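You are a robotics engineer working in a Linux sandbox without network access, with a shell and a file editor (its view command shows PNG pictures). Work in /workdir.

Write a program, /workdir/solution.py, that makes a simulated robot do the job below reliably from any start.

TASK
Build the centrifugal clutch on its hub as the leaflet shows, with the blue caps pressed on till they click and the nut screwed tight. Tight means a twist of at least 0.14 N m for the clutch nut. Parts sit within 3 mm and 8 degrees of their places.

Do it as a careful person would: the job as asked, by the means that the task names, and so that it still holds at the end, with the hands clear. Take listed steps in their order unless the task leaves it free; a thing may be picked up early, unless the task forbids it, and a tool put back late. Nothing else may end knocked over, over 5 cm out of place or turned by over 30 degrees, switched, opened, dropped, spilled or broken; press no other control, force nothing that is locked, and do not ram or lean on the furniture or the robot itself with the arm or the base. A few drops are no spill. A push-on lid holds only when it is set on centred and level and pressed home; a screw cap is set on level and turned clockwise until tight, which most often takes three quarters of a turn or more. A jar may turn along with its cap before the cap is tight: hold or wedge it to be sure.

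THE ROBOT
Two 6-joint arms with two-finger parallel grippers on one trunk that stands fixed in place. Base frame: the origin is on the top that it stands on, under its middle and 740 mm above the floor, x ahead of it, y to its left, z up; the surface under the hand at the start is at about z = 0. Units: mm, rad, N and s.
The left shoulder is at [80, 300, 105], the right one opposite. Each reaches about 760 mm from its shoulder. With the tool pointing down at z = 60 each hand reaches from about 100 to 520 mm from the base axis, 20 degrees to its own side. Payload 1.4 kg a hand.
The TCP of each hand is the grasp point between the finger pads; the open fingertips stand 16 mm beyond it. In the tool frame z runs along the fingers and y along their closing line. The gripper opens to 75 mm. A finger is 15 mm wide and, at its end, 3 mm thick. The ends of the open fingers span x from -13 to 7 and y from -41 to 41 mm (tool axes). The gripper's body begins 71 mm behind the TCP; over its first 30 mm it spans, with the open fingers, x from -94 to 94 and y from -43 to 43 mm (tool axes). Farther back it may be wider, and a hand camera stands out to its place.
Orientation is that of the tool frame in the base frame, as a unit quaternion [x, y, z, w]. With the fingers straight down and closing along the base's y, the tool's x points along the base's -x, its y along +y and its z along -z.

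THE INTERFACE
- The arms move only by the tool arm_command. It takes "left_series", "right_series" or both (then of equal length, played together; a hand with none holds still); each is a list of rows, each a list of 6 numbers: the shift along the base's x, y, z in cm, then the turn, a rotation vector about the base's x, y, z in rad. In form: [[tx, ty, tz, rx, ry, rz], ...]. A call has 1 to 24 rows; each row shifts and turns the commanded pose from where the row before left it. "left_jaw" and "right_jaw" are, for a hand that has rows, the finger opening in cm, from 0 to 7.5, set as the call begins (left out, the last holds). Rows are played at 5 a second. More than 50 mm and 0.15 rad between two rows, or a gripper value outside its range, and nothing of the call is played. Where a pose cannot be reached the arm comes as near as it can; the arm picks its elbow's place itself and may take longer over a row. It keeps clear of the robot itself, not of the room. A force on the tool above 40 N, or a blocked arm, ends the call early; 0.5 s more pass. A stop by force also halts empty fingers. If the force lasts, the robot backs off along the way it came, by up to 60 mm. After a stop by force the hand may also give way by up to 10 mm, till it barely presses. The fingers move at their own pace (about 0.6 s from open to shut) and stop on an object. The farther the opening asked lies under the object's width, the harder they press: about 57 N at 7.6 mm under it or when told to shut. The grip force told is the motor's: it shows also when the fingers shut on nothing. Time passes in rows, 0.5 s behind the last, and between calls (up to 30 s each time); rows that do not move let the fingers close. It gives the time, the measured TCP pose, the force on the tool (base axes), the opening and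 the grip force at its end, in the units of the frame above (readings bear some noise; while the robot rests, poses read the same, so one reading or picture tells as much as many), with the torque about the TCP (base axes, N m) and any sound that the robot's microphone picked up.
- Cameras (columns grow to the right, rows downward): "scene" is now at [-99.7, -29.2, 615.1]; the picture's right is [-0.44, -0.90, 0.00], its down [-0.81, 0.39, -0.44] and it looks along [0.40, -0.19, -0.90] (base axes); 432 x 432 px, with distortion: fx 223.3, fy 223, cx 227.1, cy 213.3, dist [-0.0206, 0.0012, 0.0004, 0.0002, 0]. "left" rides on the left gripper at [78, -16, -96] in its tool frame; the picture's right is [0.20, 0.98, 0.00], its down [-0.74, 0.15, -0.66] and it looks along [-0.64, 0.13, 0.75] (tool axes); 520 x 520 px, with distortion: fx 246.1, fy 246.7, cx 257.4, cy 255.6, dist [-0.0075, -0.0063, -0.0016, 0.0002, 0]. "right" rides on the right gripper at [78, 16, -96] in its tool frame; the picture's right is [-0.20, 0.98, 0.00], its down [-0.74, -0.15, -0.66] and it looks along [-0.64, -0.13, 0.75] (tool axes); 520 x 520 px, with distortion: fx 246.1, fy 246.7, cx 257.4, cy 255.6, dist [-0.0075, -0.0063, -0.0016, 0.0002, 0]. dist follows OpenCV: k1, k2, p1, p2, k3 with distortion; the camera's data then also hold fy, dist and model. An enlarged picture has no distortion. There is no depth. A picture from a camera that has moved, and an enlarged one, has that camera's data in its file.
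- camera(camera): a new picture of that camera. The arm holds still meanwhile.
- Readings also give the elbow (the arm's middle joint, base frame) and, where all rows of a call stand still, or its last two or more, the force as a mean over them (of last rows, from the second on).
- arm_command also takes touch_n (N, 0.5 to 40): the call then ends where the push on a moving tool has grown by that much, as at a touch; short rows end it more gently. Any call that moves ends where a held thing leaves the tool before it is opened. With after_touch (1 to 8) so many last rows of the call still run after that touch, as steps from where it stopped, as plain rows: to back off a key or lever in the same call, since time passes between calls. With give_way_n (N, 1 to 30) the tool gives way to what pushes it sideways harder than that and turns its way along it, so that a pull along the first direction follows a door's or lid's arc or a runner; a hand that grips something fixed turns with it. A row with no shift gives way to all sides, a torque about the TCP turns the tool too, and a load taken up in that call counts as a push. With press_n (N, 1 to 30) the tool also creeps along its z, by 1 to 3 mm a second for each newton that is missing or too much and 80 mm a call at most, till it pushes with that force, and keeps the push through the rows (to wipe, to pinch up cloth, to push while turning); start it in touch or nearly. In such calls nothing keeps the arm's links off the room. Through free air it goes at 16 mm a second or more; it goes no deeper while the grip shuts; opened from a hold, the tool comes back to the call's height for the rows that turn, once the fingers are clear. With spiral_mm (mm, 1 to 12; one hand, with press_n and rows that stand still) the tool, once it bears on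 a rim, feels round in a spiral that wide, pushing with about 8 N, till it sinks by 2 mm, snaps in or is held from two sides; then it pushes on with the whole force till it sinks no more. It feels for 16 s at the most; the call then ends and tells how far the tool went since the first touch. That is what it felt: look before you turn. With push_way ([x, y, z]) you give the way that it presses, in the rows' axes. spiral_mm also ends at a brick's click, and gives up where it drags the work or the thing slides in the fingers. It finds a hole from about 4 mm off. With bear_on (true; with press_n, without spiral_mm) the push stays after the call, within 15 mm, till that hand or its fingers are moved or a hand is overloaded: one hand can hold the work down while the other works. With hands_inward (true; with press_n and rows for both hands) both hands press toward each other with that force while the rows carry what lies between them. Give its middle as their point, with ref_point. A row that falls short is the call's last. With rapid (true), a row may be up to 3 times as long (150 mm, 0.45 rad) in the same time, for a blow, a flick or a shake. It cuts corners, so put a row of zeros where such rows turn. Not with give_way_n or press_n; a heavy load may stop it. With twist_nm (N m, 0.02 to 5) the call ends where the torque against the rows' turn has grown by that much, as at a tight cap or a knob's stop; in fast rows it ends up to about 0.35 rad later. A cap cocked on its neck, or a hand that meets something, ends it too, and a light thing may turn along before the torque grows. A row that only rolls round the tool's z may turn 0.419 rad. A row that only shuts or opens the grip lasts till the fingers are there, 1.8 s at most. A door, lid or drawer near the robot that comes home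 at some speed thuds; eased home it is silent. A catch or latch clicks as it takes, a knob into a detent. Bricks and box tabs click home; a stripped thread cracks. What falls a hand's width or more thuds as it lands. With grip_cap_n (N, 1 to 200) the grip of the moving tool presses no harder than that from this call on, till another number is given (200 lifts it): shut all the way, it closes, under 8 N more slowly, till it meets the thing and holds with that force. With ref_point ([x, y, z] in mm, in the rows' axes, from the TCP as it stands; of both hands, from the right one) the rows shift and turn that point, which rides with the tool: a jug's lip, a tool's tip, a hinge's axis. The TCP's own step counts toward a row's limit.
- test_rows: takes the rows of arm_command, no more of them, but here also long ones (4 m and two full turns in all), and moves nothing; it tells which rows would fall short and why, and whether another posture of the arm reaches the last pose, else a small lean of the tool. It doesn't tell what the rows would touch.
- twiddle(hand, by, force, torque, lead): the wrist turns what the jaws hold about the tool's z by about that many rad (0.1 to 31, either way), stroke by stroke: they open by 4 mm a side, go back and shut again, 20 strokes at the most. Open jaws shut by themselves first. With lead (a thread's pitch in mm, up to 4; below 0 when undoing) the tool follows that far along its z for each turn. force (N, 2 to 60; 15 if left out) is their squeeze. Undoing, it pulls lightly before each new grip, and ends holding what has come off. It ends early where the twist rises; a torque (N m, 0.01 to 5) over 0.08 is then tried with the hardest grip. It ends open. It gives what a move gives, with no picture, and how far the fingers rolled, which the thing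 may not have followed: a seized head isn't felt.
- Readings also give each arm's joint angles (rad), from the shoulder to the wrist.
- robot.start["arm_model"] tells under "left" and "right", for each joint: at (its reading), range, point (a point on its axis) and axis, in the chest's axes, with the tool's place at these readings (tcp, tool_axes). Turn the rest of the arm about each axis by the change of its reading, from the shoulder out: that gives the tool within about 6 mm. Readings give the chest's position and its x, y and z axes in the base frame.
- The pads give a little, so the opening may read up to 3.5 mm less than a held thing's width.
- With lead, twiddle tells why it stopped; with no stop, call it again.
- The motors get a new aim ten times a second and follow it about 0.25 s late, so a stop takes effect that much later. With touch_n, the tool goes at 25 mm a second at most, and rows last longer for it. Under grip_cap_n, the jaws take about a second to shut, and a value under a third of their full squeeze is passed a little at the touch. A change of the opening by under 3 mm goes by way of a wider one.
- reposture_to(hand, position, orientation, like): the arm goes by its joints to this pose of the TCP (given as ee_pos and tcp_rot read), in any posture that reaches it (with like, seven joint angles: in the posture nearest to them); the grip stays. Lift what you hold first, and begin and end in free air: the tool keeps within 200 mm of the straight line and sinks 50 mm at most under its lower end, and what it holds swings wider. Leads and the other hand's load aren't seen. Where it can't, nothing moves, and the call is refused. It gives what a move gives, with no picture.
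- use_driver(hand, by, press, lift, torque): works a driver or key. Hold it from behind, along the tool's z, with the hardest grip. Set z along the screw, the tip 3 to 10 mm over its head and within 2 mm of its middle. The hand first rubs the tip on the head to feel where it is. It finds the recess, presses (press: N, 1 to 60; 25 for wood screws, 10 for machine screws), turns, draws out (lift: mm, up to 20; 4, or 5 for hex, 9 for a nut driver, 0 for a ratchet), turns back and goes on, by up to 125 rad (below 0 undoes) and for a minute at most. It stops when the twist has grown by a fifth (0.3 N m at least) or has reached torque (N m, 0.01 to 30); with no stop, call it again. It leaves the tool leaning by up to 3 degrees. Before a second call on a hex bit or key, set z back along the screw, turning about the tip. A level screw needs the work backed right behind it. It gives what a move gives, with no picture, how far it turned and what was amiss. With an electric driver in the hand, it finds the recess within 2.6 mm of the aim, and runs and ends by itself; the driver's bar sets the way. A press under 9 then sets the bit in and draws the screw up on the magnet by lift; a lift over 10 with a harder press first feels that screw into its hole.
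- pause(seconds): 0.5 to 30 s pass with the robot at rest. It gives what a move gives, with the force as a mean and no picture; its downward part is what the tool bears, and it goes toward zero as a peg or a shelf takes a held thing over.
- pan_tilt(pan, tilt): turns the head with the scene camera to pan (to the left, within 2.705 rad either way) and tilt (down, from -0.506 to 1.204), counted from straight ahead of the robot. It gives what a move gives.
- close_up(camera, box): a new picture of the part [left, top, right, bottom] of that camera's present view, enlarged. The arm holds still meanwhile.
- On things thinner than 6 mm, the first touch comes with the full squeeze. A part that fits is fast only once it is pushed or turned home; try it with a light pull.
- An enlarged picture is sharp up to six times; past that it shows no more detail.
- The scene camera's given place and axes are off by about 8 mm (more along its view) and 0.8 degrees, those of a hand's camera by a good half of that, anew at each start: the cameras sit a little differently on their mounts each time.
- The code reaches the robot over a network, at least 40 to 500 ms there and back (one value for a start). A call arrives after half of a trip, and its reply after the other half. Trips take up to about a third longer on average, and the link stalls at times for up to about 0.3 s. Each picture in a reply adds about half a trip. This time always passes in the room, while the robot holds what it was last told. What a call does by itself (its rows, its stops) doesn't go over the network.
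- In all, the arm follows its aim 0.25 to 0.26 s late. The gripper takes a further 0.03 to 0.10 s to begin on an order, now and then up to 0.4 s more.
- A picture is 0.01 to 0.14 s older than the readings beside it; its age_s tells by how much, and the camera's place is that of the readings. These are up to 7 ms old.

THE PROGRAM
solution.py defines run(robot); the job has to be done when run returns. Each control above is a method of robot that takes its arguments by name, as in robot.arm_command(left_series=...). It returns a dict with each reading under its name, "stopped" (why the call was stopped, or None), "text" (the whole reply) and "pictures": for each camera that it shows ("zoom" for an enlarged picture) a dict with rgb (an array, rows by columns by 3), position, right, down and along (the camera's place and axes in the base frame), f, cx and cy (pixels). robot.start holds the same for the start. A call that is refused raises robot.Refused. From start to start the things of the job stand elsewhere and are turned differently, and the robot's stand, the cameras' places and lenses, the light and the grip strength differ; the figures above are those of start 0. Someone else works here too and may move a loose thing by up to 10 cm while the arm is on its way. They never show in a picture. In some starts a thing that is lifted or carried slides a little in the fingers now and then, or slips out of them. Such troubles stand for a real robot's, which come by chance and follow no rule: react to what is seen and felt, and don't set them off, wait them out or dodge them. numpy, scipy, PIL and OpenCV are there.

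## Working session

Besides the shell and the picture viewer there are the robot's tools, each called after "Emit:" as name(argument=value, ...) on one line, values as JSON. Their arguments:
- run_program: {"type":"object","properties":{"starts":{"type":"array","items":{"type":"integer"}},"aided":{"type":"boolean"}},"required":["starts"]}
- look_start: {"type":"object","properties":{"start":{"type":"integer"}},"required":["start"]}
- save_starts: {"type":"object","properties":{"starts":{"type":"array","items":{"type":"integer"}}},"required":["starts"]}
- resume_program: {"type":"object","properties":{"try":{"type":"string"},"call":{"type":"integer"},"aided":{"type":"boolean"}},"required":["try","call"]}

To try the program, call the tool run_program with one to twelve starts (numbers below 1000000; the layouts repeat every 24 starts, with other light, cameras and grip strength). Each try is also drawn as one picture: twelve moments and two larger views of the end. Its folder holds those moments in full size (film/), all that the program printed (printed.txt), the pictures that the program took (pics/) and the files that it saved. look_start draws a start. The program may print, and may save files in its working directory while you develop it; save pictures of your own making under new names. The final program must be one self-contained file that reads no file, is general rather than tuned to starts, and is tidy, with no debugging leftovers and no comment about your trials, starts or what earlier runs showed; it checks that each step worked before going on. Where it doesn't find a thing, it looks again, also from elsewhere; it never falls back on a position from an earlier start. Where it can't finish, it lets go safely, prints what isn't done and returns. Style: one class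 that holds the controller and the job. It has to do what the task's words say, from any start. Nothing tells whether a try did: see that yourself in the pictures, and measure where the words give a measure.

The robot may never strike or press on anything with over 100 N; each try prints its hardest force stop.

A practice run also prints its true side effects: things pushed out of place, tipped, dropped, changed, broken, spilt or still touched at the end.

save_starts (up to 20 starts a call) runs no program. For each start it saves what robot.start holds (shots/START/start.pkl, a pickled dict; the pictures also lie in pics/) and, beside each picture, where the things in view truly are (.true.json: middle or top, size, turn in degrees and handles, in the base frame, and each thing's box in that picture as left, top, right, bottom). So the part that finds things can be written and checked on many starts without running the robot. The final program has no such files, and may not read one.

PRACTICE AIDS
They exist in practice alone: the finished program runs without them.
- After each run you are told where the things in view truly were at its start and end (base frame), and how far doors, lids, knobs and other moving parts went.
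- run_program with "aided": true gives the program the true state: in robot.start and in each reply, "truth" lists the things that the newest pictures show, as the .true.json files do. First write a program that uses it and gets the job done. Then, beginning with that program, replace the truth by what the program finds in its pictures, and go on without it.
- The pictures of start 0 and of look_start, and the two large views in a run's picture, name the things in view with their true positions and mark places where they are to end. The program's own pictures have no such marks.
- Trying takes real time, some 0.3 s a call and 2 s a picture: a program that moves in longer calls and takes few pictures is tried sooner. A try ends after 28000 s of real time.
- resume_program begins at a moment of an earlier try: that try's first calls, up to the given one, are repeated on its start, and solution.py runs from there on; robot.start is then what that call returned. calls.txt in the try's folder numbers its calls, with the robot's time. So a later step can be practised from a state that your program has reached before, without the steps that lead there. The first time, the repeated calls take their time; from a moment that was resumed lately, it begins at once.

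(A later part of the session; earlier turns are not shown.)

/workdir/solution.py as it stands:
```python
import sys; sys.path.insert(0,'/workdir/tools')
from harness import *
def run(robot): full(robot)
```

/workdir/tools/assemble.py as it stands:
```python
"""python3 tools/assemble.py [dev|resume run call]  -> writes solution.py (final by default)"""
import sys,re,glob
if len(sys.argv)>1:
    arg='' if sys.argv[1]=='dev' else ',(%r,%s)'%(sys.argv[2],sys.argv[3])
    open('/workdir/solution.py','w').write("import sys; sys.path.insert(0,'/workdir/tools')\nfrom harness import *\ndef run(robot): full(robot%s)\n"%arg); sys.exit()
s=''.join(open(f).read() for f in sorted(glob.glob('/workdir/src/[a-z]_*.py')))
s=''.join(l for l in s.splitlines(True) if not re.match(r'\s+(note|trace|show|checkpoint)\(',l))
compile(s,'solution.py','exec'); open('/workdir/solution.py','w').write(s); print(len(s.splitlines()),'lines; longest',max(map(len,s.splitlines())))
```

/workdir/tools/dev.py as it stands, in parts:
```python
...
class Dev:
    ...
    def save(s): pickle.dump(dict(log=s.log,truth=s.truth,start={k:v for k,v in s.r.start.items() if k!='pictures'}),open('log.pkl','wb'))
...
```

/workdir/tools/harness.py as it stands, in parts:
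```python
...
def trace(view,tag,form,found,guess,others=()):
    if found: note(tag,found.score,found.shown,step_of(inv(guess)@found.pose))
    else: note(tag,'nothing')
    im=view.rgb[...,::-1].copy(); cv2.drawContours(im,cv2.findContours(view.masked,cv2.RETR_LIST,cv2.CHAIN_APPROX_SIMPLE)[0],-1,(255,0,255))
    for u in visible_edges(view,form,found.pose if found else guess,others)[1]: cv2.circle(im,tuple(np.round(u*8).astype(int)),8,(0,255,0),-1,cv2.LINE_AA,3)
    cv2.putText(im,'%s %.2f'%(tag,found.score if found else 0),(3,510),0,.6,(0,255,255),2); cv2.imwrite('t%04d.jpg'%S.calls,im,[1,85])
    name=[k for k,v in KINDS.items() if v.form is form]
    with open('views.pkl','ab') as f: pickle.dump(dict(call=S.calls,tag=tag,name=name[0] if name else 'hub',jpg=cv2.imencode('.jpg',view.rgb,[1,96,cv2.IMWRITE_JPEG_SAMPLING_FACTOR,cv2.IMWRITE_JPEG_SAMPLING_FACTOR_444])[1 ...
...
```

Emit:
run_program(starts=[276,287,290,292,295,297,298,300,302,303,307,311], aided=false)

```text
start 276: the program ran to its end; ended at 913 s after 711 calls; force stops 0; side effects: none; picture: runs/060_start276/film.png
truly, at the start (base frame, mm): clutch shoe middle [137.0, 31.0, 8.0], turned -158.0 degrees; rubber damper middle [289.0, 313.0, 16.0], turned -23.0 degrees; clutch shoe middle [448.0, 138.0, 8.0], turned -111.0 degrees; bronze pivot bush middle [309.0, 157.0, 6.0], turned -175.0 degrees; rubber damper middle [414.0, 303.0, 7.0], turned -119.0 degrees; clutch shoe middle [502.0, -182.0, 8.0], turned 54.0 degrees; side plate middle [229.0, -111.0, 6.0], turned -133.0 degrees; needle bearing middle [395.0, -46.0, 24.0], turned 72.0 degrees; sprocket drum middle [374.0, -333.0, 24.0], turned 41.0 degrees; thrust washer middle [316.0, 240.0, 16.0], turned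 -95.0 degrees; blue retaining cap middle [360.0, 167.0, 5.0], turned 103.0 degrees; blue retaining cap middle [271.0, 440.0, 5.0], turned -164.0 degrees; clutch nut middle [340.0, -52.0, 8.0], turned 73.0 degrees; clutch leaflet middle [615.0, 130.0, 133.0], turned -90.0 degrees; cylinder head middle [445.0, -555.0, 12.0], turned -90.0 degrees; gasket set carton middle [675.0, -430.0, 55.0], turned -94.0 degrees
truly, at the end (base frame, mm): clutch shoe middle [337.0, 51.0, 47.0], turned -91.0 degrees; clutch shoe middle [281.0, 57.0, 47.0], turned 150.0 degrees; clutch shoe middle [313.0, 102.0, 47.0], turned 30.0 degrees; side plate middle [310.0, 70.0, 61.0], turned -90.0 degrees; needle bearing middle [310.0, 70.0, 65.0], turned 176.0 degrees; sprocket drum middle [310.0, 69.0, 65.0], turned 134.0 degrees; thrust washer middle [310.0, 69.0, 91.0], turned 171.0 degrees; blue retaining cap middle [274.0, 80.0, 63.0], turned 63.0 degrees; blue retaining cap middle [319.0, 34.0, 63.0], turned 100.0 degrees; blue retaining cap middle [337.0, 96.0, 63.0], turned -156.0 degrees; clutch nut middle [310.0, 70.0, 100.0], turned 144.0 degrees
Trying again: the left arm was stopped: stopped in row 7 (left hand): the held thing left the tool; the commanded pose is now the measured one.
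The clutch is built.

start 287: the program ran to its end; ended at 966 s after 693 calls; force stops 0; side effects: none; picture: runs/060_start287/film.png
truly, at the start (base frame, mm): bronze pivot bush middle [218.0, 209.0, 17.0], turned -169.0 degrees; clutch shoe middle [153.0, -255.0, 8.0], turned 88.0 degrees; rubber damper middle [397.0, 143.0, 6.0], turned -91.0 degrees; clutch shoe middle [267.0, -342.0, 8.0], turned 106.0 degrees; bronze pivot bush middle [310.0, 295.0, 8.0], turned 149.0 degrees; rubber damper middle [418.0, -122.0, 7.0], turned -86.0 degrees; clutch shoe middle [358.0, -338.0, 8.0], turned 78.0 degrees; side plate middle [132.0, -459.0, 6.0], turned 29.0 degrees; needle bearing middle [283.0, 240.0, 11.0], turned 0.0 degrees; sprocket drum middle [433.0, -523.0, 24.0], turned -151.0 degrees; thrust washer middle [293.0, 76.0, 15.0], turned -74.0 degrees; blue retaining cap middle [178.0, -90.0, 5.0], turned -64.0 degrees; clutch nut middle [446.0, 240.0, 8.0], turned 28.0 degrees; clutch leaflet middle [613.0, -125.0, 133.0], turned -91.0 degrees; hand cleaner tin middle [665.0, 270.0, 50.0], turned -100.0 degrees; rusty recoil spring middle [570.0, 520.0, 7.0], turned -90.0 degrees
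truly, at the end (base frame, mm): needle bearing middle [310.0, -130.0, 65.0], turned -17.0 degrees; sprocket drum middle [310.0, -130.0, 65.0], turned -136.0 degrees; thrust washer middle [310.0, -130.0, 91.0], turned -136.0 degrees; clutch nut middle [310.0, -130.0, 100.0], turned 43.0 degrees
The clutch is built.

start 290: the program ran to its end; ended at 1075 s after 842 calls; force stops 0; side effects: none; picture: runs/060_start290/film.png
truly, at the start (base frame, mm): bronze pivot bush middle [422.0, 202.0, 8.0], turned -131.0 degrees; clutch shoe middle [81.0, -75.0, 8.0], turned -159.0 degrees; bronze pivot bush middle [265.0, 275.0, 6.0], turned -179.0 degrees; clutch shoe middle [395.0, -185.0, 8.0], turned -13.0 degrees; clutch shoe middle [382.0, -96.0, 8.0], turned 113.0 degrees; side plate middle [174.0, -496.0, 6.0], turned -164.0 degrees; needle bearing middle [428.0, -3.0, 24.0], turned -49.0 degrees; sprocket drum middle [359.0, -447.0, 24.0], turned -98.0 degrees; thrust washer middle [228.0, 92.0, 16.0], turned -87.0 degrees; blue retaining cap middle [345.0, 96.0, 5.0], turned -16.0 degrees; blue retaining cap middle [415.0, 163.0, 5.0], turned 127.0 degrees; clutch nut middle [278.0, 133.0, 17.0], turned -48.0 degrees; clutch leaflet middle [562.0, -137.0, 133.0], turned -91.0 degrees; hand cleaner tin middle [615.0, 320.0, 50.0], turned -100.0 degrees; rusty recoil spring middle [520.0, 570.0, 7.0], turned -90.0 degrees; gasket set carton middle [625.0, -580.0, 55.0], turned -94.0 degrees
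truly, at the end (base frame, mm): bronze pivot bush middle [224.0, -70.0, 47.0], turned 167.0 degrees; rubber damper middle [296.0, -91.0, 46.0], turned 113.0 degrees; clutch shoe middle [231.0, -93.0, 47.0], turned 151.0 degrees; bronze pivot bush middle [269.0, -117.0, 47.0], turned 42.0 degrees; rubber damper middle [233.0, -106.0, 46.0], turned -11.0 degrees; clutch shoe middle [286.0, -100.0, 47.0], turned -89.0 degrees; rubber damper middle [251.0, -43.0, 46.0], turned -81.0 degrees; side plate middle [260.0, -79.0, 61.0], turned -90.0 degrees; needle bearing middle [260.0, -80.0, 65.0], turned 114.0 degrees; sprocket drum middle [260.0, -80.0, 65.0], turned -106.0 degrees; thrust washer middle [259.0, -80.0, 91.0], turned 162.0 degrees; blue retaining cap middle [287.0, -54.0, 63.0], turned -163.0 degrees; blue retaining cap middle [269.0, -116.0, 63.0], turned -102.0 degrees; blue retaining cap middle [224.0, -70.0, 63.0], turned -30.0 degrees; clutch nut middle [260.0, -80.0, 100.0], turned 118.0 degrees
Trying again: the right arm was stopped: stopped in row 8 (right hand): the held thing left the tool; the commanded pose is now the measured one.
Trying again: the cap does not go on.
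The clutch is built.

start 292: the program ran to its end; ended at 873 s after 665 calls; force stops 0; side effects: none; picture: runs/060_start292/film.png
truly, at the start (base frame, mm): bronze pivot bush middle [244.0, -540.0, 8.0], turned 84.0 degrees; rubber damper middle [533.0, -561.0, 16.0], turned 14.0 degrees; clutch shoe middle [412.0, -479.0, 8.0], turned -98.0 degrees; rubber damper middle [330.0, -599.0, 7.0], turned -86.0 degrees; clutch shoe middle [527.0, -364.0, 8.0], turned 177.0 degrees; bronze pivot bush middle [453.0, -560.0, 17.0], turned 60.0 degrees; rubber damper middle [257.0, -418.0, 15.0], turned 164.0 degrees; clutch shoe middle [311.0, -233.0, 8.0], turned -28.0 degrees; side plate middle [341.0, -41.0, 6.0], turned -81.0 degrees; needle bearing middle [631.0, -353.0, 24.0], turned -59.0 degrees; sprocket drum middle [-46.0, -181.0, 24.0], turned -67.0 degrees; thrust washer middle [500.0, -506.0, 11.0], turned 107.0 degrees; blue retaining cap middle [261.0, -498.0, 5.0], turned 52.0 degrees; blue retaining cap middle [143.0, -465.0, 5.0], turned 27.0 degrees; blue retaining cap middle [177.0, -399.0, 5.0], turned -47.0 degrees; clutch nut middle [725.0, -522.0, 8.0], turned 8.0 degrees
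truly, at the end (base frame, mm): needle bearing middle [325.0, -410.0, 65.0], turned -98.0 degrees; sprocket drum middle [325.0, -409.0, 65.0], turned 89.0 degrees; thrust washer middle [326.0, -410.0, 91.0], turned -134.0 degrees; clutch nut middle [325.0, -410.0, 100.0], turned 43.0 degrees
Trying again: the damper is not where it was seen.
The clutch is built.

start 295: the program ran to its end; ended at 1223 s after 915 calls; force stops 0; side effects: none; picture: runs/060_start295/film.png
truly, at the start (base frame, mm): rubber damper middle [343.0, 192.0, 16.0], turned -172.0 degrees; clutch shoe middle [167.0, -109.0, 8.0], turned -148.0 degrees; clutch shoe middle [446.0, -37.0, 8.0], turned 164.0 degrees; clutch shoe middle [405.0, -194.0, 8.0], turned 31.0 degrees; side plate middle [186.0, -397.0, 6.0], turned 7.0 degrees; needle bearing middle [448.0, 123.0, 24.0], turned 12.0 degrees; sprocket drum middle [532.0, -397.0, 24.0], turned 85.0 degrees; thrust washer middle [342.0, 108.0, 11.0], turned -76.0 degrees; blue retaining cap middle [471.0, -183.0, 5.0], turned 116.0 degrees; clutch nut middle [63.0, 165.0, 8.0], turned -70.0 degrees; hand cleaner tin middle [665.0, 320.0, 50.0], turned -100.0 degrees; clutch leaflet middle [616.0, -67.0, 133.0], turned -88.0 degrees; rusty recoil spring middle [570.0, 570.0, 7.0], turned -90.0 degrees; scrap tray middle [170.0, 565.0, 14.0], turned -90.0 degrees; gasket set carton middle [675.0, -580.0, 55.0], turned -94.0 degrees; cylinder head middle [445.0, -705.0, 12.0], turned -90.0 degrees
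truly, at the end (base frame, mm): clutch shoe middle [280.0, -93.0, 47.0], turned 152.0 degrees; clutch shoe middle [337.0, -99.0, 47.0], turned -90.0 degrees; clutch shoe middle [313.0, -48.0, 47.0], turned 29.0 degrees; side plate middle [324.0, -141.0, 42.0], turned 3.0 degrees; needle bearing middle [448.0, 123.0, 24.0], turned 12.0 degrees; sprocket drum middle [532.0, -397.0, 24.0], turned 85.0 degrees; thrust washer middle [342.0, 108.0, 11.0], turned -76.0 degrees; clutch nut middle [63.0, 165.0, 8.0], turned -70.0 degrees; scrap tray middle [170.0, 565.0, 14.0], turned -90.0 degrees; new recoil spring middle [90.0, 705.0, 7.0], turned -90.0 degrees
Trying again: the right arm was stopped: stopped in row 16 (right hand): the held thing left the tool; the commanded pose is now the measured one.
Trying again: the plate is not between the fingers.
Trying again: no plate is to be seen.
Trying again: no plate is to be seen.
Trying again: no plate is to be seen.

start 297: the program ran to its end; ended at 981 s after 702 calls; force stops 0; side effects: none; picture: runs/060_start297/film.png
truly, at the start (base frame, mm): rubber damper middle [411.0, 148.0, 7.0], turned 27.0 degrees; clutch shoe middle [444.0, -29.0, 8.0], turned 7.0 degrees; bronze pivot bush middle [468.0, 144.0, 8.0], turned -96.0 degrees; rubber damper middle [250.0, 419.0, 6.0], turned -176.0 degrees; clutch shoe middle [260.0, -73.0, 8.0], turned -53.0 degrees; clutch shoe middle [352.0, -77.0, 8.0], turned 19.0 degrees; side plate middle [157.0, -189.0, 6.0], turned 77.0 degrees; needle bearing middle [225.0, 134.0, 24.0], turned -80.0 degrees; sprocket drum middle [393.0, -267.0, 24.0], turned 21.0 degrees; thrust washer middle [316.0, 277.0, 11.0], turned -68.0 degrees; blue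 retaining cap middle [510.0, 323.0, 5.0], turned -167.0 degrees; blue retaining cap middle [412.0, 83.0, 5.0], turned -101.0 degrees; clutch nut middle [192.0, 281.0, 8.0], turned 176.0 degrees; cylinder head middle [445.0, -555.0, 12.0], turned -90.0 degrees; clutch leaflet middle [602.0, 60.0, 133.0], turned -91.0 degrees; gasket set carton middle [675.0, -430.0, 55.0], turned -94.0 degrees
truly, at the end (base frame, mm): clutch shoe middle [312.0, 102.0, 47.0], turned 28.0 degrees; clutch shoe middle [336.0, 51.0, 47.0], turned -90.0 degrees; clutch shoe middle [280.0, 57.0, 47.0], turned 148.0 degrees; side plate middle [310.0, 70.0, 61.0], turned 150.0 degrees; needle bearing middle [310.0, 70.0, 65.0], turned -76.0 degrees; sprocket drum middle [310.0, 70.0, 65.0], turned 104.0 degrees; thrust washer middle [309.0, 70.0, 91.0], turned 134.0 degrees; blue retaining cap middle [337.0, 96.0, 63.0], turned 116.0 degrees; blue retaining cap middle [274.0, 80.0, 63.0], turned -86.0 degrees; clutch nut middle [310.0, 70.0, 100.0], turned -160.0 degrees
The clutch is built.

start 298: the program ran to its end; ended at 936 s after 723 calls; force stops 0; side effects: none; picture: runs/060_start298/film.png
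truly, at the start (base frame, mm): clutch shoe middle [154.0, -160.0, 8.0], turned -44.0 degrees; clutch shoe middle [459.0, -140.0, 8.0], turned -123.0 degrees; clutch shoe middle [422.0, -346.0, 8.0], turned 49.0 degrees; side plate middle [295.0, -337.0, 6.0], turned 13.0 degrees; needle bearing middle [52.0, -85.0, 24.0], turned -8.0 degrees; sprocket drum middle [356.0, -524.0, 24.0], turned 59.0 degrees; thrust washer middle [291.0, 57.0, 11.0], turned -73.0 degrees; blue retaining cap middle [489.0, -51.0, 5.0], turned 128.0 degrees; clutch nut middle [342.0, 62.0, 17.0], turned 69.0 degrees; hand cleaner tin middle [665.0, 270.0, 50.0], turned -100.0 degrees; clutch leaflet middle [629.0, -130.0, 133.0], turned -90.0 degrees; rusty recoil spring middle [570.0, 520.0, 7.0], turned -90.0 degrees; scrap tray middle [170.0, 515.0, 14.0], turned -90.0 degrees; gasket set carton middle [675.0, -630.0, 55.0], turned -94.0 degrees
truly, at the end (base frame, mm): sprocket drum middle [311.0, -130.0, 65.0], turned -166.0 degrees; thrust washer middle [310.0, -130.0, 91.0], turned -140.0 degrees; blue retaining cap middle [319.0, -166.0, 63.0], turned -174.0 degrees; clutch nut middle [310.0, -130.0, 100.0], turned 169.0 degrees
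Trying again: the cap does not go on.
The clutch is built.

start 300: the program ran to its end; ended at 979 s after 682 calls; force stops 0; side effects: none; picture: runs/060_start300/film.png
truly, at the start (base frame, mm): clutch shoe middle [137.0, 31.0, 8.0], turned -158.0 degrees; rubber damper middle [289.0, 313.0, 16.0], turned -23.0 degrees; clutch shoe middle [448.0, 138.0, 8.0], turned -111.0 degrees; bronze pivot bush middle [309.0, 157.0, 6.0], turned -175.0 degrees; rubber damper middle [414.0, 303.0, 7.0], turned -119.0 degrees; clutch shoe middle [502.0, -182.0, 8.0], turned 54.0 degrees; side plate middle [229.0, -111.0, 6.0], turned -133.0 degrees; needle bearing middle [395.0, -46.0, 24.0], turned 72.0 degrees; sprocket drum middle [374.0, -333.0, 24.0], turned 41.0 degrees; thrust washer middle [316.0, 240.0, 16.0], turned -95.0 degrees; blue retaining cap middle [360.0, 167.0, 5.0], turned 103.0 degrees; blue retaining cap middle [271.0, 440.0, 5.0], turned -164.0 degrees; clutch nut middle [340.0, -52.0, 8.0], turned 73.0 degrees; clutch leaflet middle [615.0, 130.0, 133.0], turned -90.0 degrees; cylinder head middle [445.0, -555.0, 12.0], turned -90.0 degrees; gasket set carton middle [675.0, -430.0, 55.0], turned -94.0 degrees
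truly, at the end (base frame, mm): bronze pivot bush middle [337.0, 96.0, 47.0], turned 152.0 degrees; rubber damper middle [346.0, 60.0, 46.0], turned 122.0 degrees; bronze pivot bush middle [319.0, 33.0, 47.0], turned -134.0 degrees; rubber damper middle [301.0, 107.0, 46.0], turned -103.0 degrees; clutch shoe middle [280.0, 57.0, 47.0], turned 150.0 degrees; bronze pivot bush middle [273.0, 80.0, 47.0], turned -167.0 degrees; rubber damper middle [283.0, 44.0, 46.0], turned -164.0 degrees; clutch shoe middle [313.0, 102.0, 47.0], turned 29.0 degrees; needle bearing middle [310.0, 70.0, 65.0], turned 175.0 degrees; sprocket drum middle [309.0, 69.0, 65.0], turned 134.0 degrees; thrust washer middle [310.0, 70.0, 91.0], turned 171.0 degrees; blue retaining cap middle [274.0, 80.0, 63.0], turned -4.0 degrees; blue retaining cap middle [337.0, 96.0, 63.0], turned -156.0 degrees; clutch nut middle [310.0, 70.0, 100.0], turned 142.0 degrees
The clutch is built.

start 302: the program ran to its end; ended at 835 s after 641 calls; force stops 0; side effects: none; picture: runs/060_start302/film.png
truly, at the start (base frame, mm): clutch shoe middle [414.0, 273.0, 8.0], turned 75.0 degrees; clutch shoe middle [47.0, 158.0, 8.0], turned -113.0 degrees; clutch shoe middle [357.0, 138.0, 8.0], turned 29.0 degrees; side plate middle [150.0, 45.0, 6.0], turned 101.0 degrees; needle bearing middle [449.0, 204.0, 24.0], turned -51.0 degrees; sprocket drum middle [373.0, 22.0, 24.0], turned 87.0 degrees; clutch nut middle [379.0, 395.0, 8.0], turned -108.0 degrees; cylinder head middle [395.0, -305.0, 12.0], turned -90.0 degrees; thick head washer middle [295.0, -293.0, 19.0], turned -90.0 degrees; thick head washer middle [295.0, -341.0, 19.0], turned -90.0 degrees; finned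 cylinder middle [395.0, -422.0, 28.0], turned -90.0 degrees; thick head washer middle [295.0, -389.0, 19.0], turned -90.0 degrees; clutch leaflet middle [579.0, 320.0, 133.0], turned -90.0 degrees; copper head gasket middle [208.0, -310.0, 18.0], turned -90.0 degrees; gasket set carton middle [625.0, -180.0, 55.0], turned -94.0 degrees
truly, at the end (base frame, mm): clutch shoe middle [230.0, 307.0, 47.0], turned 150.0 degrees; clutch shoe middle [286.0, 300.0, 47.0], turned -89.0 degrees; clutch shoe middle [263.0, 352.0, 47.0], turned 29.0 degrees; side plate middle [260.0, 320.0, 61.0], turned 150.0 degrees; needle bearing middle [260.0, 320.0, 65.0], turned 61.0 degrees; sprocket drum middle [259.0, 319.0, 65.0], turned 104.0 degrees; thrust washer middle [260.0, 321.0, 91.0], turned -173.0 degrees; blue retaining cap middle [269.0, 283.0, 64.0], turned -29.0 degrees; blue retaining cap middle [224.0, 330.0, 63.0], turned -3.0 degrees; blue retaining cap middle [287.0, 346.0, 63.0], turned 31.0 degrees; clutch nut middle [260.0, 320.0, 100.0], turned 13.0 degrees
The clutch is built.

start 303: the program ran to its end; ended at 886 s after 685 calls; force stops 0; side effects: none; picture: runs/060_start303/film.png
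truly, at the start (base frame, mm): bronze pivot bush middle [413.0, 94.0, 8.0], turned -87.0 degrees; clutch shoe middle [126.0, -81.0, 8.0], turned -119.0 degrees; rubber damper middle [308.0, 346.0, 7.0], turned -132.0 degrees; clutch shoe middle [377.0, -224.0, 8.0], turned 84.0 degrees; bronze pivot bush middle [141.0, 235.0, 8.0], turned -143.0 degrees; rubber damper middle [343.0, -134.0, 7.0], turned 159.0 degrees; clutch shoe middle [478.0, -119.0, 8.0], turned 88.0 degrees; side plate middle [276.0, -305.0, 6.0], turned -176.0 degrees; needle bearing middle [227.0, -11.0, 24.0], turned -13.0 degrees; sprocket drum middle [497.0, -327.0, 24.0], turned 95.0 degrees; thrust washer middle [252.0, 162.0, 11.0], turned -69.0 degrees; blue retaining cap middle [15.0, 176.0, 5.0], turned -18.0 degrees; blue retaining cap middle [397.0, 356.0, 5.0], turned 136.0 degrees; clutch nut middle [134.0, 153.0, 8.0], turned -116.0 degrees; hand cleaner tin middle [665.0, 370.0, 50.0], turned -100.0 degrees; clutch leaflet middle [629.0, -30.0, 133.0], turned -90.0 degrees
truly, at the end (base frame, mm): sprocket drum middle [309.0, -30.0, 65.0], turned -167.0 degrees; thrust washer middle [309.0, -29.0, 91.0], turned 145.0 degrees; blue retaining cap middle [319.0, -66.0, 64.0], turned 85.0 degrees; clutch nut middle [310.0, -30.0, 100.0], turned -13.0 degrees
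Trying again: the left arm would meet the robot's body.
The clutch is built.

start 307: the program ran to its end; ended at 885 s after 708 calls; force stops 0; side effects: none; picture: runs/060_start307/film.png
truly, at the start (base frame, mm): clutch shoe middle [362.0, -195.0, 8.0], turned 87.0 degrees; clutch shoe middle [416.0, -323.0, 8.0], turned -62.0 degrees; bronze pivot bush middle [416.0, 293.0, 8.0], turned 138.0 degrees; clutch shoe middle [174.0, -54.0, 8.0], turned 68.0 degrees; side plate middle [259.0, -238.0, 6.0], turned 171.0 degrees; needle bearing middle [76.0, 106.0, 24.0], turned -53.0 degrees; sprocket drum middle [207.0, -409.0, 24.0], turned -108.0 degrees; thrust washer middle [326.0, 145.0, 15.0], turned -57.0 degrees; blue retaining cap middle [321.0, 203.0, 14.0], turned 152.0 degrees; blue retaining cap middle [424.0, 126.0, 5.0], turned -107.0 degrees; clutch nut middle [440.0, -64.0, 8.0], turned -133.0 degrees; hand cleaner tin middle [665.0, 370.0, 50.0], turned -100.0 degrees; clutch leaflet middle [617.0, -18.0, 133.0], turned -88.0 degrees; gasket set carton middle [675.0, -530.0, 55.0], turned -94.0 degrees; cylinder head middle [445.0, -655.0, 12.0], turned -90.0 degrees; rusty recoil spring middle [570.0, 620.0, 7.0], turned -90.0 degrees
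truly, at the end (base frame, mm): bronze pivot bush middle [319.0, -66.0, 47.0], turned 41.0 degrees; rubber damper middle [283.0, -56.0, 46.0], turned 28.0 degrees; bronze pivot bush middle [274.0, -20.0, 47.0], turned 75.0 degrees; clutch shoe middle [281.0, -43.0, 47.0], turned 151.0 degrees; side plate middle [309.0, -30.0, 61.0], turned -90.0 degrees; needle bearing middle [310.0, -30.0, 65.0], turned -29.0 degrees; sprocket drum middle [309.0, -30.0, 65.0], turned 74.0 degrees; thrust washer middle [310.0, -30.0, 91.0], turned -107.0 degrees; blue retaining cap middle [274.0, -20.0, 63.0], turned -14.0 degrees; blue retaining cap middle [319.0, -66.0, 64.0], turned -112.0 degrees; blue retaining cap middle [337.0, -4.0, 63.0], turned -31.0 degrees; clutch nut middle [310.0, -30.0, 100.0], turned -65.0 degrees
Trying again: the bush is not where it was seen.
Trying again: the damper is not between the fingers.
The clutch is built.

start 311: the program ran to its end; ended at 1114 s after 764 calls; force stops 0; side effects: none; picture: runs/060_start311/film.png
truly, at the start (base frame, mm): clutch shoe middle [153.0, -255.0, 8.0], turned 88.0 degrees; rubber damper middle [397.0, 143.0, 6.0], turned -91.0 degrees; clutch shoe middle [267.0, -342.0, 8.0], turned 106.0 degrees; bronze pivot bush middle [310.0, 295.0, 8.0], turned 149.0 degrees; rubber damper middle [418.0, -122.0, 7.0], turned -86.0 degrees; clutch shoe middle [358.0, -338.0, 8.0], turned 78.0 degrees; side plate middle [132.0, -459.0, 6.0], turned 29.0 degrees; needle bearing middle [283.0, 240.0, 11.0], turned 0.0 degrees; sprocket drum middle [433.0, -523.0, 24.0], turned -151.0 degrees; thrust washer middle [293.0, 76.0, 15.0], turned -74.0 degrees; blue retaining cap middle [473.0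, 40.0, 5.0], turned 28.0 degrees; clutch nut middle [446.0, 240.0, 8.0], turned 28.0 degrees; clutch leaflet middle [613.0, -125.0, 133.0], turned -91.0 degrees; hand cleaner tin middle [665.0, 270.0, 50.0], turned -100.0 degrees; rusty recoil spring middle [570.0, 520.0, 7.0], turned -90.0 degrees; scrap tray middle [170.0, 515.0, 14.0], turned -90.0 degrees
truly, at the end (base frame, mm): clutch shoe middle [336.0, -149.0, 47.0], turned -90.0 degrees; clutch shoe middle [281.0, -143.0, 47.0], turned 151.0 degrees; clutch shoe middle [313.0, -98.0, 47.0], turned 29.0 degrees; side plate middle [310.0, -130.0, 61.0], turned 30.0 degrees; needle bearing middle [310.0, -130.0, 65.0], turned 125.0 degrees; sprocket drum middle [310.0, -131.0, 65.0], turned -136.0 degrees; thrust washer middle [310.0, -131.0, 91.0], turned -106.0 degrees; blue retaining cap middle [274.0, -120.0, 63.0], turned -137.0 degrees; blue retaining cap middle [319.0, -166.0, 63.0], turned 62.0 degrees; clutch nut middle [310.0, -130.0, 100.0], turned -35.0 degrees
Trying again: the right arm was stopped: stopped in row 9 (right hand): the arm was blocked (forearm on something outside); the commanded pose is now the measured one.
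The clutch is built.
```

```bash
cd /workdir && cp -r src data/src_v11 && python3 tools/assemble.py && cp solution.py data/solution_v11.py; for s in 295 311 290 298; do echo "== $s"; grep -n -m2 -B12 TROUBLE runs/060_start$s/trace.txt | cut -d- -f2- | cut -c1-170 | tail -n 28; done
```

```text
1914 lines; longest 120
== 295
336 CK t=577 clock 422.60
336 PLAN plate 2.05 2.05
337 lag [-2.3 0.7 -4.9 0.1 -0.3 -0.1]
338 sight 5.3 0.80 0.98 [2.5 1.1 0.1 0.4 0.1 -0.2]
340 TEXT test_rows every row is in reach
341 sight 1.9 0.83 0.97 [0.1 -0.1 0.6 -0.1 -0.0 0.1]
342 pick plate [0.7 0.2 -0.2 -0.2 -0.0 0.0]
343 grip 46.50 39.80
345 load 0.81 0.90 [-0.3 -0.4 -3.2 -1.3 0.7 -0.6]
346 TEXT test_rows every row is in reach
347 TEXT arm_command stopped in row 16 (right hand): the held thing left the tool; the commanded pose is now the measured one
347 lag [20.1 -27.5 -13.5 -0.6 -0.1 1.8]
236:347 TROUBLE the right arm was stopped: stopped in row 16 (right hand): the held thing left the tool; the commanded pose is now the measured one
348 lag [-0.8 -0.0 -2.7 0.3 0.0 -0.1]
238:348 TROUBLE the plate is not between the fingers
== 311
293 lag [-0.3 1.2 0.8 -0.1 0.1 0.2]
294 sight 0.9 0.84 0.66 [-0.0 -0.3 0.1 0.0 0.0 -0.1]
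295 sight 2.5 0.87 0.89 [0.8 -0.9 -0.3 -0.7 0.0 0.8]
295 INSPECT shoe [-0.4 0.6 -0.6] 0.74
295 CK t=507 clock 378.90
295 PLAN shoe inf inf
296 TEXT test_rows every row is in reach
298 lag [-1.3 -1.5 -2.4 0.3 -0.1 0.3]
299 sight 5.2 0.84 0.90 [0.2 1.7 1.4 0.8 -0.5 0.3]
300 DRAG [-0.8 -0.5 -0.6 0.2 -0.0 0.2] [65.0 -37.5 0.0]
301 TEXT arm_command the right forearm leant on something, up to 23 N | stopped in row 9 (right hand): the arm was blocked (forearm on something outside); the commanded p
301 lag [66.5 -17.4 -4.8 5.6 2.5 -4.0]
209:301 TROUBLE the right arm was stopped: stopped in row 9 (right hand): the arm was blocked (forearm on something outside); the commanded pose is now the measured one
== 290
368 sight 2.5 0.87 0.72 [1.1 -0.2 -0.4 0.3 0.1 0.8]
368 INSPECT shoe [0.3 -0.7 -0.3] 0.26
368 CK t=662 clock 434.70
368 PLAN plate 1.89 1.89
369 lag [0.0 0.1 -4.4 0.2 -0.6 -0.1]
370 sight 5.4 0.82 0.98 [-1.2 2.7 1.9 0.4 0.2 0.3]
372 sight 2.2 0.84 0.97 [0.0 0.3 0.2 0.2 -0.2 -0.0]
376 pick plate [-0.5 0.1 -0.3 -0.3 -0.1 0.1]
377 grip 46.60 50.00
379 load 0.81 0.90 [0.2 0.6 -0.1 0.4 0.0 -0.2]
380 TEXT arm_command stopped in row 8 (right hand): the held thing left the tool; the commanded pose is now the measured one
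380 lag [301.3 -267.6 -75.0 13.1 1.3 63.9]
236:380 TROUBLE the right arm was stopped: stopped in row 8 (right hand): the held thing left the tool; the commanded pose is now the measured one
-
554 load 0.88 0.50 [0.0 -0.1 0.0 -0.2 0.0 0.0]
555 sight 1.0 0.85 0.30 [-0.2 0.2 -0.1 -0.2 0.1 -0.1]
561 settled [2.6 0.3 1.3 1.1 -0.9 -0.1]
562 lowered 61.90 69.58 [0.6 -4.3 6.9] 12.00
563 lowered 61.90 69.09 [1.5 -1.2 7.4] 12.00
564 lowered 61.90 67.01 [0.0 -1.3 7.5] 12.00
567 load 0.90 0.49 [0.0 -0.0 0.1 0.0 0.1 0.0]
568 sight 0.9 0.84 0.29 [0.4 0.1 -0.3 -0.1 -0.0 0.0]
574 settled [3.5 -1.3 3.8 -0.2 -2.0 0.2]
575 lowered 61.90 72.71 [-3.6 -6.7 7.2] 12.00
576 lowered 61.90 72.95 [-1.6 -2.6 10.1] 12.00
577 lowered 61.90 72.79 [-3.1 -3.9 6.6] 12.00
350:578 TROUBLE the cap does not go on
== 298
449 load 0.92 0.56 [-0.2 0.1 -0.3 0.2 -0.1 -0.0]
450 sight 0.5 0.89 0.29 [-0.2 0.3 -0.2 -0.2 0.1 0.1]
450 settled [0.2 0.2 -0.8 -0.2 0.3 0.2]
451 lowered 61.90 64.50 [1.6 0.4 7.6] 12.20
452 lowered 61.90 64.06 [-1.2 -0.8 5.1] 12.20
453 lowered 61.90 64.31 [0.1 0.8 7.0] 12.20
456 load 0.88 0.57 [0.3 -0.1 0.3 -0.3 0.3 -0.0]
457 sight 0.7 0.88 0.30 [-0.0 -0.0 -0.0 -0.1 0.1 0.0]
459 settled [0.4 0.1 -0.2 -0.5 0.6 -0.1]
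460 lowered 61.90 65.37 [0.5 -0.6 6.7] 12.20
461 lowered 61.90 65.35 [-1.5 0.2 6.3] 12.20
462 lowered 61.90 65.18 [-1.2 1.0 7.1] 12.20
331:463 TROUBLE the cap does not go on
```

View /workdir/runs/060_start295/film.png

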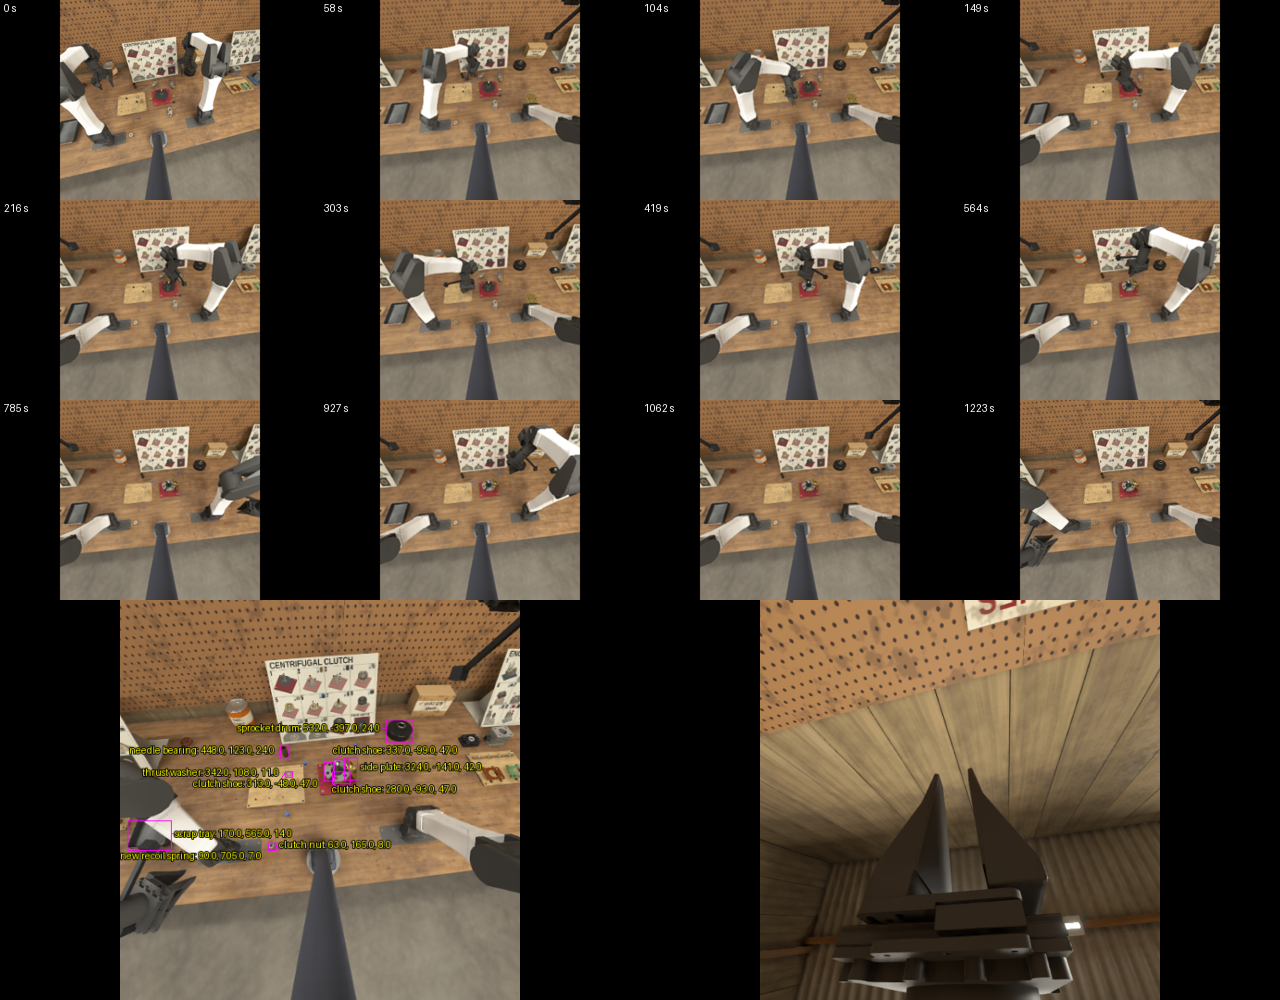

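```bash
cd /workdir && python3 - <<'E'
import glob,re
n=0
for f in sorted(glob.glob('runs/0[3-6]*/trace.txt')):
    L=open(f).read().splitlines(); n+=1
    part=None
    for i,l in enumerate(L):
        w=l.split()
        if len(w)>2 and w[1]=='pick': part=w[2]; c0=w[0]
        if 'TROUBLE' in l and ('left the tool' in l or 'not between' in l):
            nxt=[x for x in L[i+1:] if ' CK ' in x or 'ABORT' in x or 'UNDONE' in x]
            sv=0
            for x in L[i+1:]:
                if ' CK ' in x: break
                sv+='SURVEY' in x
            print(f.split('/')[1],part,c0,w[0],re.sub(r'.*(row \d+).*',r'\1',l) if 'row' in l else 'notbetween','surveys',sv,'->',nxt[0][:12] if nxt else None)
print(n)
E
python3 -c "
from PIL import Image,ImageDraw
import glob
fs=sorted(glob.glob('runs/060_start295/pics/*_right.png')+glob.glob('runs/060_start295/pics/*_left.png'))
print(len(fs))
fs=[f for f in fs if int(f.split('/')[-1].split('_')[0])>370][:9]
m=Image.new('RGB',(1350,1350))
for i,f in enumerate(fs):
    im=Image.open(f).convert('RGB').resize((450,450),Image.LANCZOS); ImageDraw.Draw(im).text((4,4),f.split('/')[-1],fill='yellow'); m.paste(im,(450*(i%3),450*(i//3)))
m.save('view/m.png')"
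```

```text
036_start48 nut 565 635 notbetween surveys 0 -> 683 ABORT
036_start48 nut 565 651 notbetween surveys 0 -> 683 ABORT
036_start48 nut 565 667 notbetween surveys 0 -> 683 ABORT
036_start48 nut 565 683 notbetween surveys 0 -> 683 ABORT
042_start43 drum 572 576 row 7 surveys 2 -> 631 CK t=857
042_start43 washer 660 665 notbetween surveys 2 -> 719 CK t=948
048_start132 shoe 240 245 notbetween surveys 1 -> 295 CK t=589
048_start142 shoe 270 275 notbetween surveys 1 -> 346 CK t=551
048_start143 plate 398 403 row 7 surveys 8 -> 547 CK t=921
048_start143 bearing 662 666 row 8 surveys 11 -> 818 CK t=140
052_start147 drum 486 490 row 10 surveys 3 -> 576 CK t=130
052_start150 shoe 206 211 notbetween surveys 1 -> 254 CK t=594
052_start152 shoe 232 235 row 1 surveys 1 -> 286 CK t=740
052_start152 shoe 337 342 notbetween surveys 1 -> 395 CK t=975
052_start154 shoe 248 253 notbetween surveys 1 -> 300 CK t=828
052_start159 drum 545 549 row 13 surveys 1 -> 599 CK t=154
052_start172 shoe 208 213 notbetween surveys 1 -> 254 CK t=807
052_start172 shoe 261 266 notbetween surveys 3 -> 339 CK t=106
052_start196 shoe 261 266 notbetween surveys 1 -> 312 CK t=938
054_start245 shoe 234 238 row 8 surveys 1 -> 286 CK t=373
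054_start245 shoe 293 296 row 3 surveys 1 -> 350 CK t=467
054_start263 drum 560 564 row 7 surveys 1 -> 611 CK t=860
060_start276 shoe 281 286 row 7 surveys 1 -> 334 CK t=545
060_start290 plate 376 380 row 8 surveys 1 -> 426 CK t=775
060_start295 plate 342 347 row 16 surveys 75 -> 915 ABORT
060_start295 plate 342 348 notbetween surveys 75 -> 915 ABORT
060_start307 damper 197 202 notbetween surveys 3 -> 282 CK t=466
106
78
```

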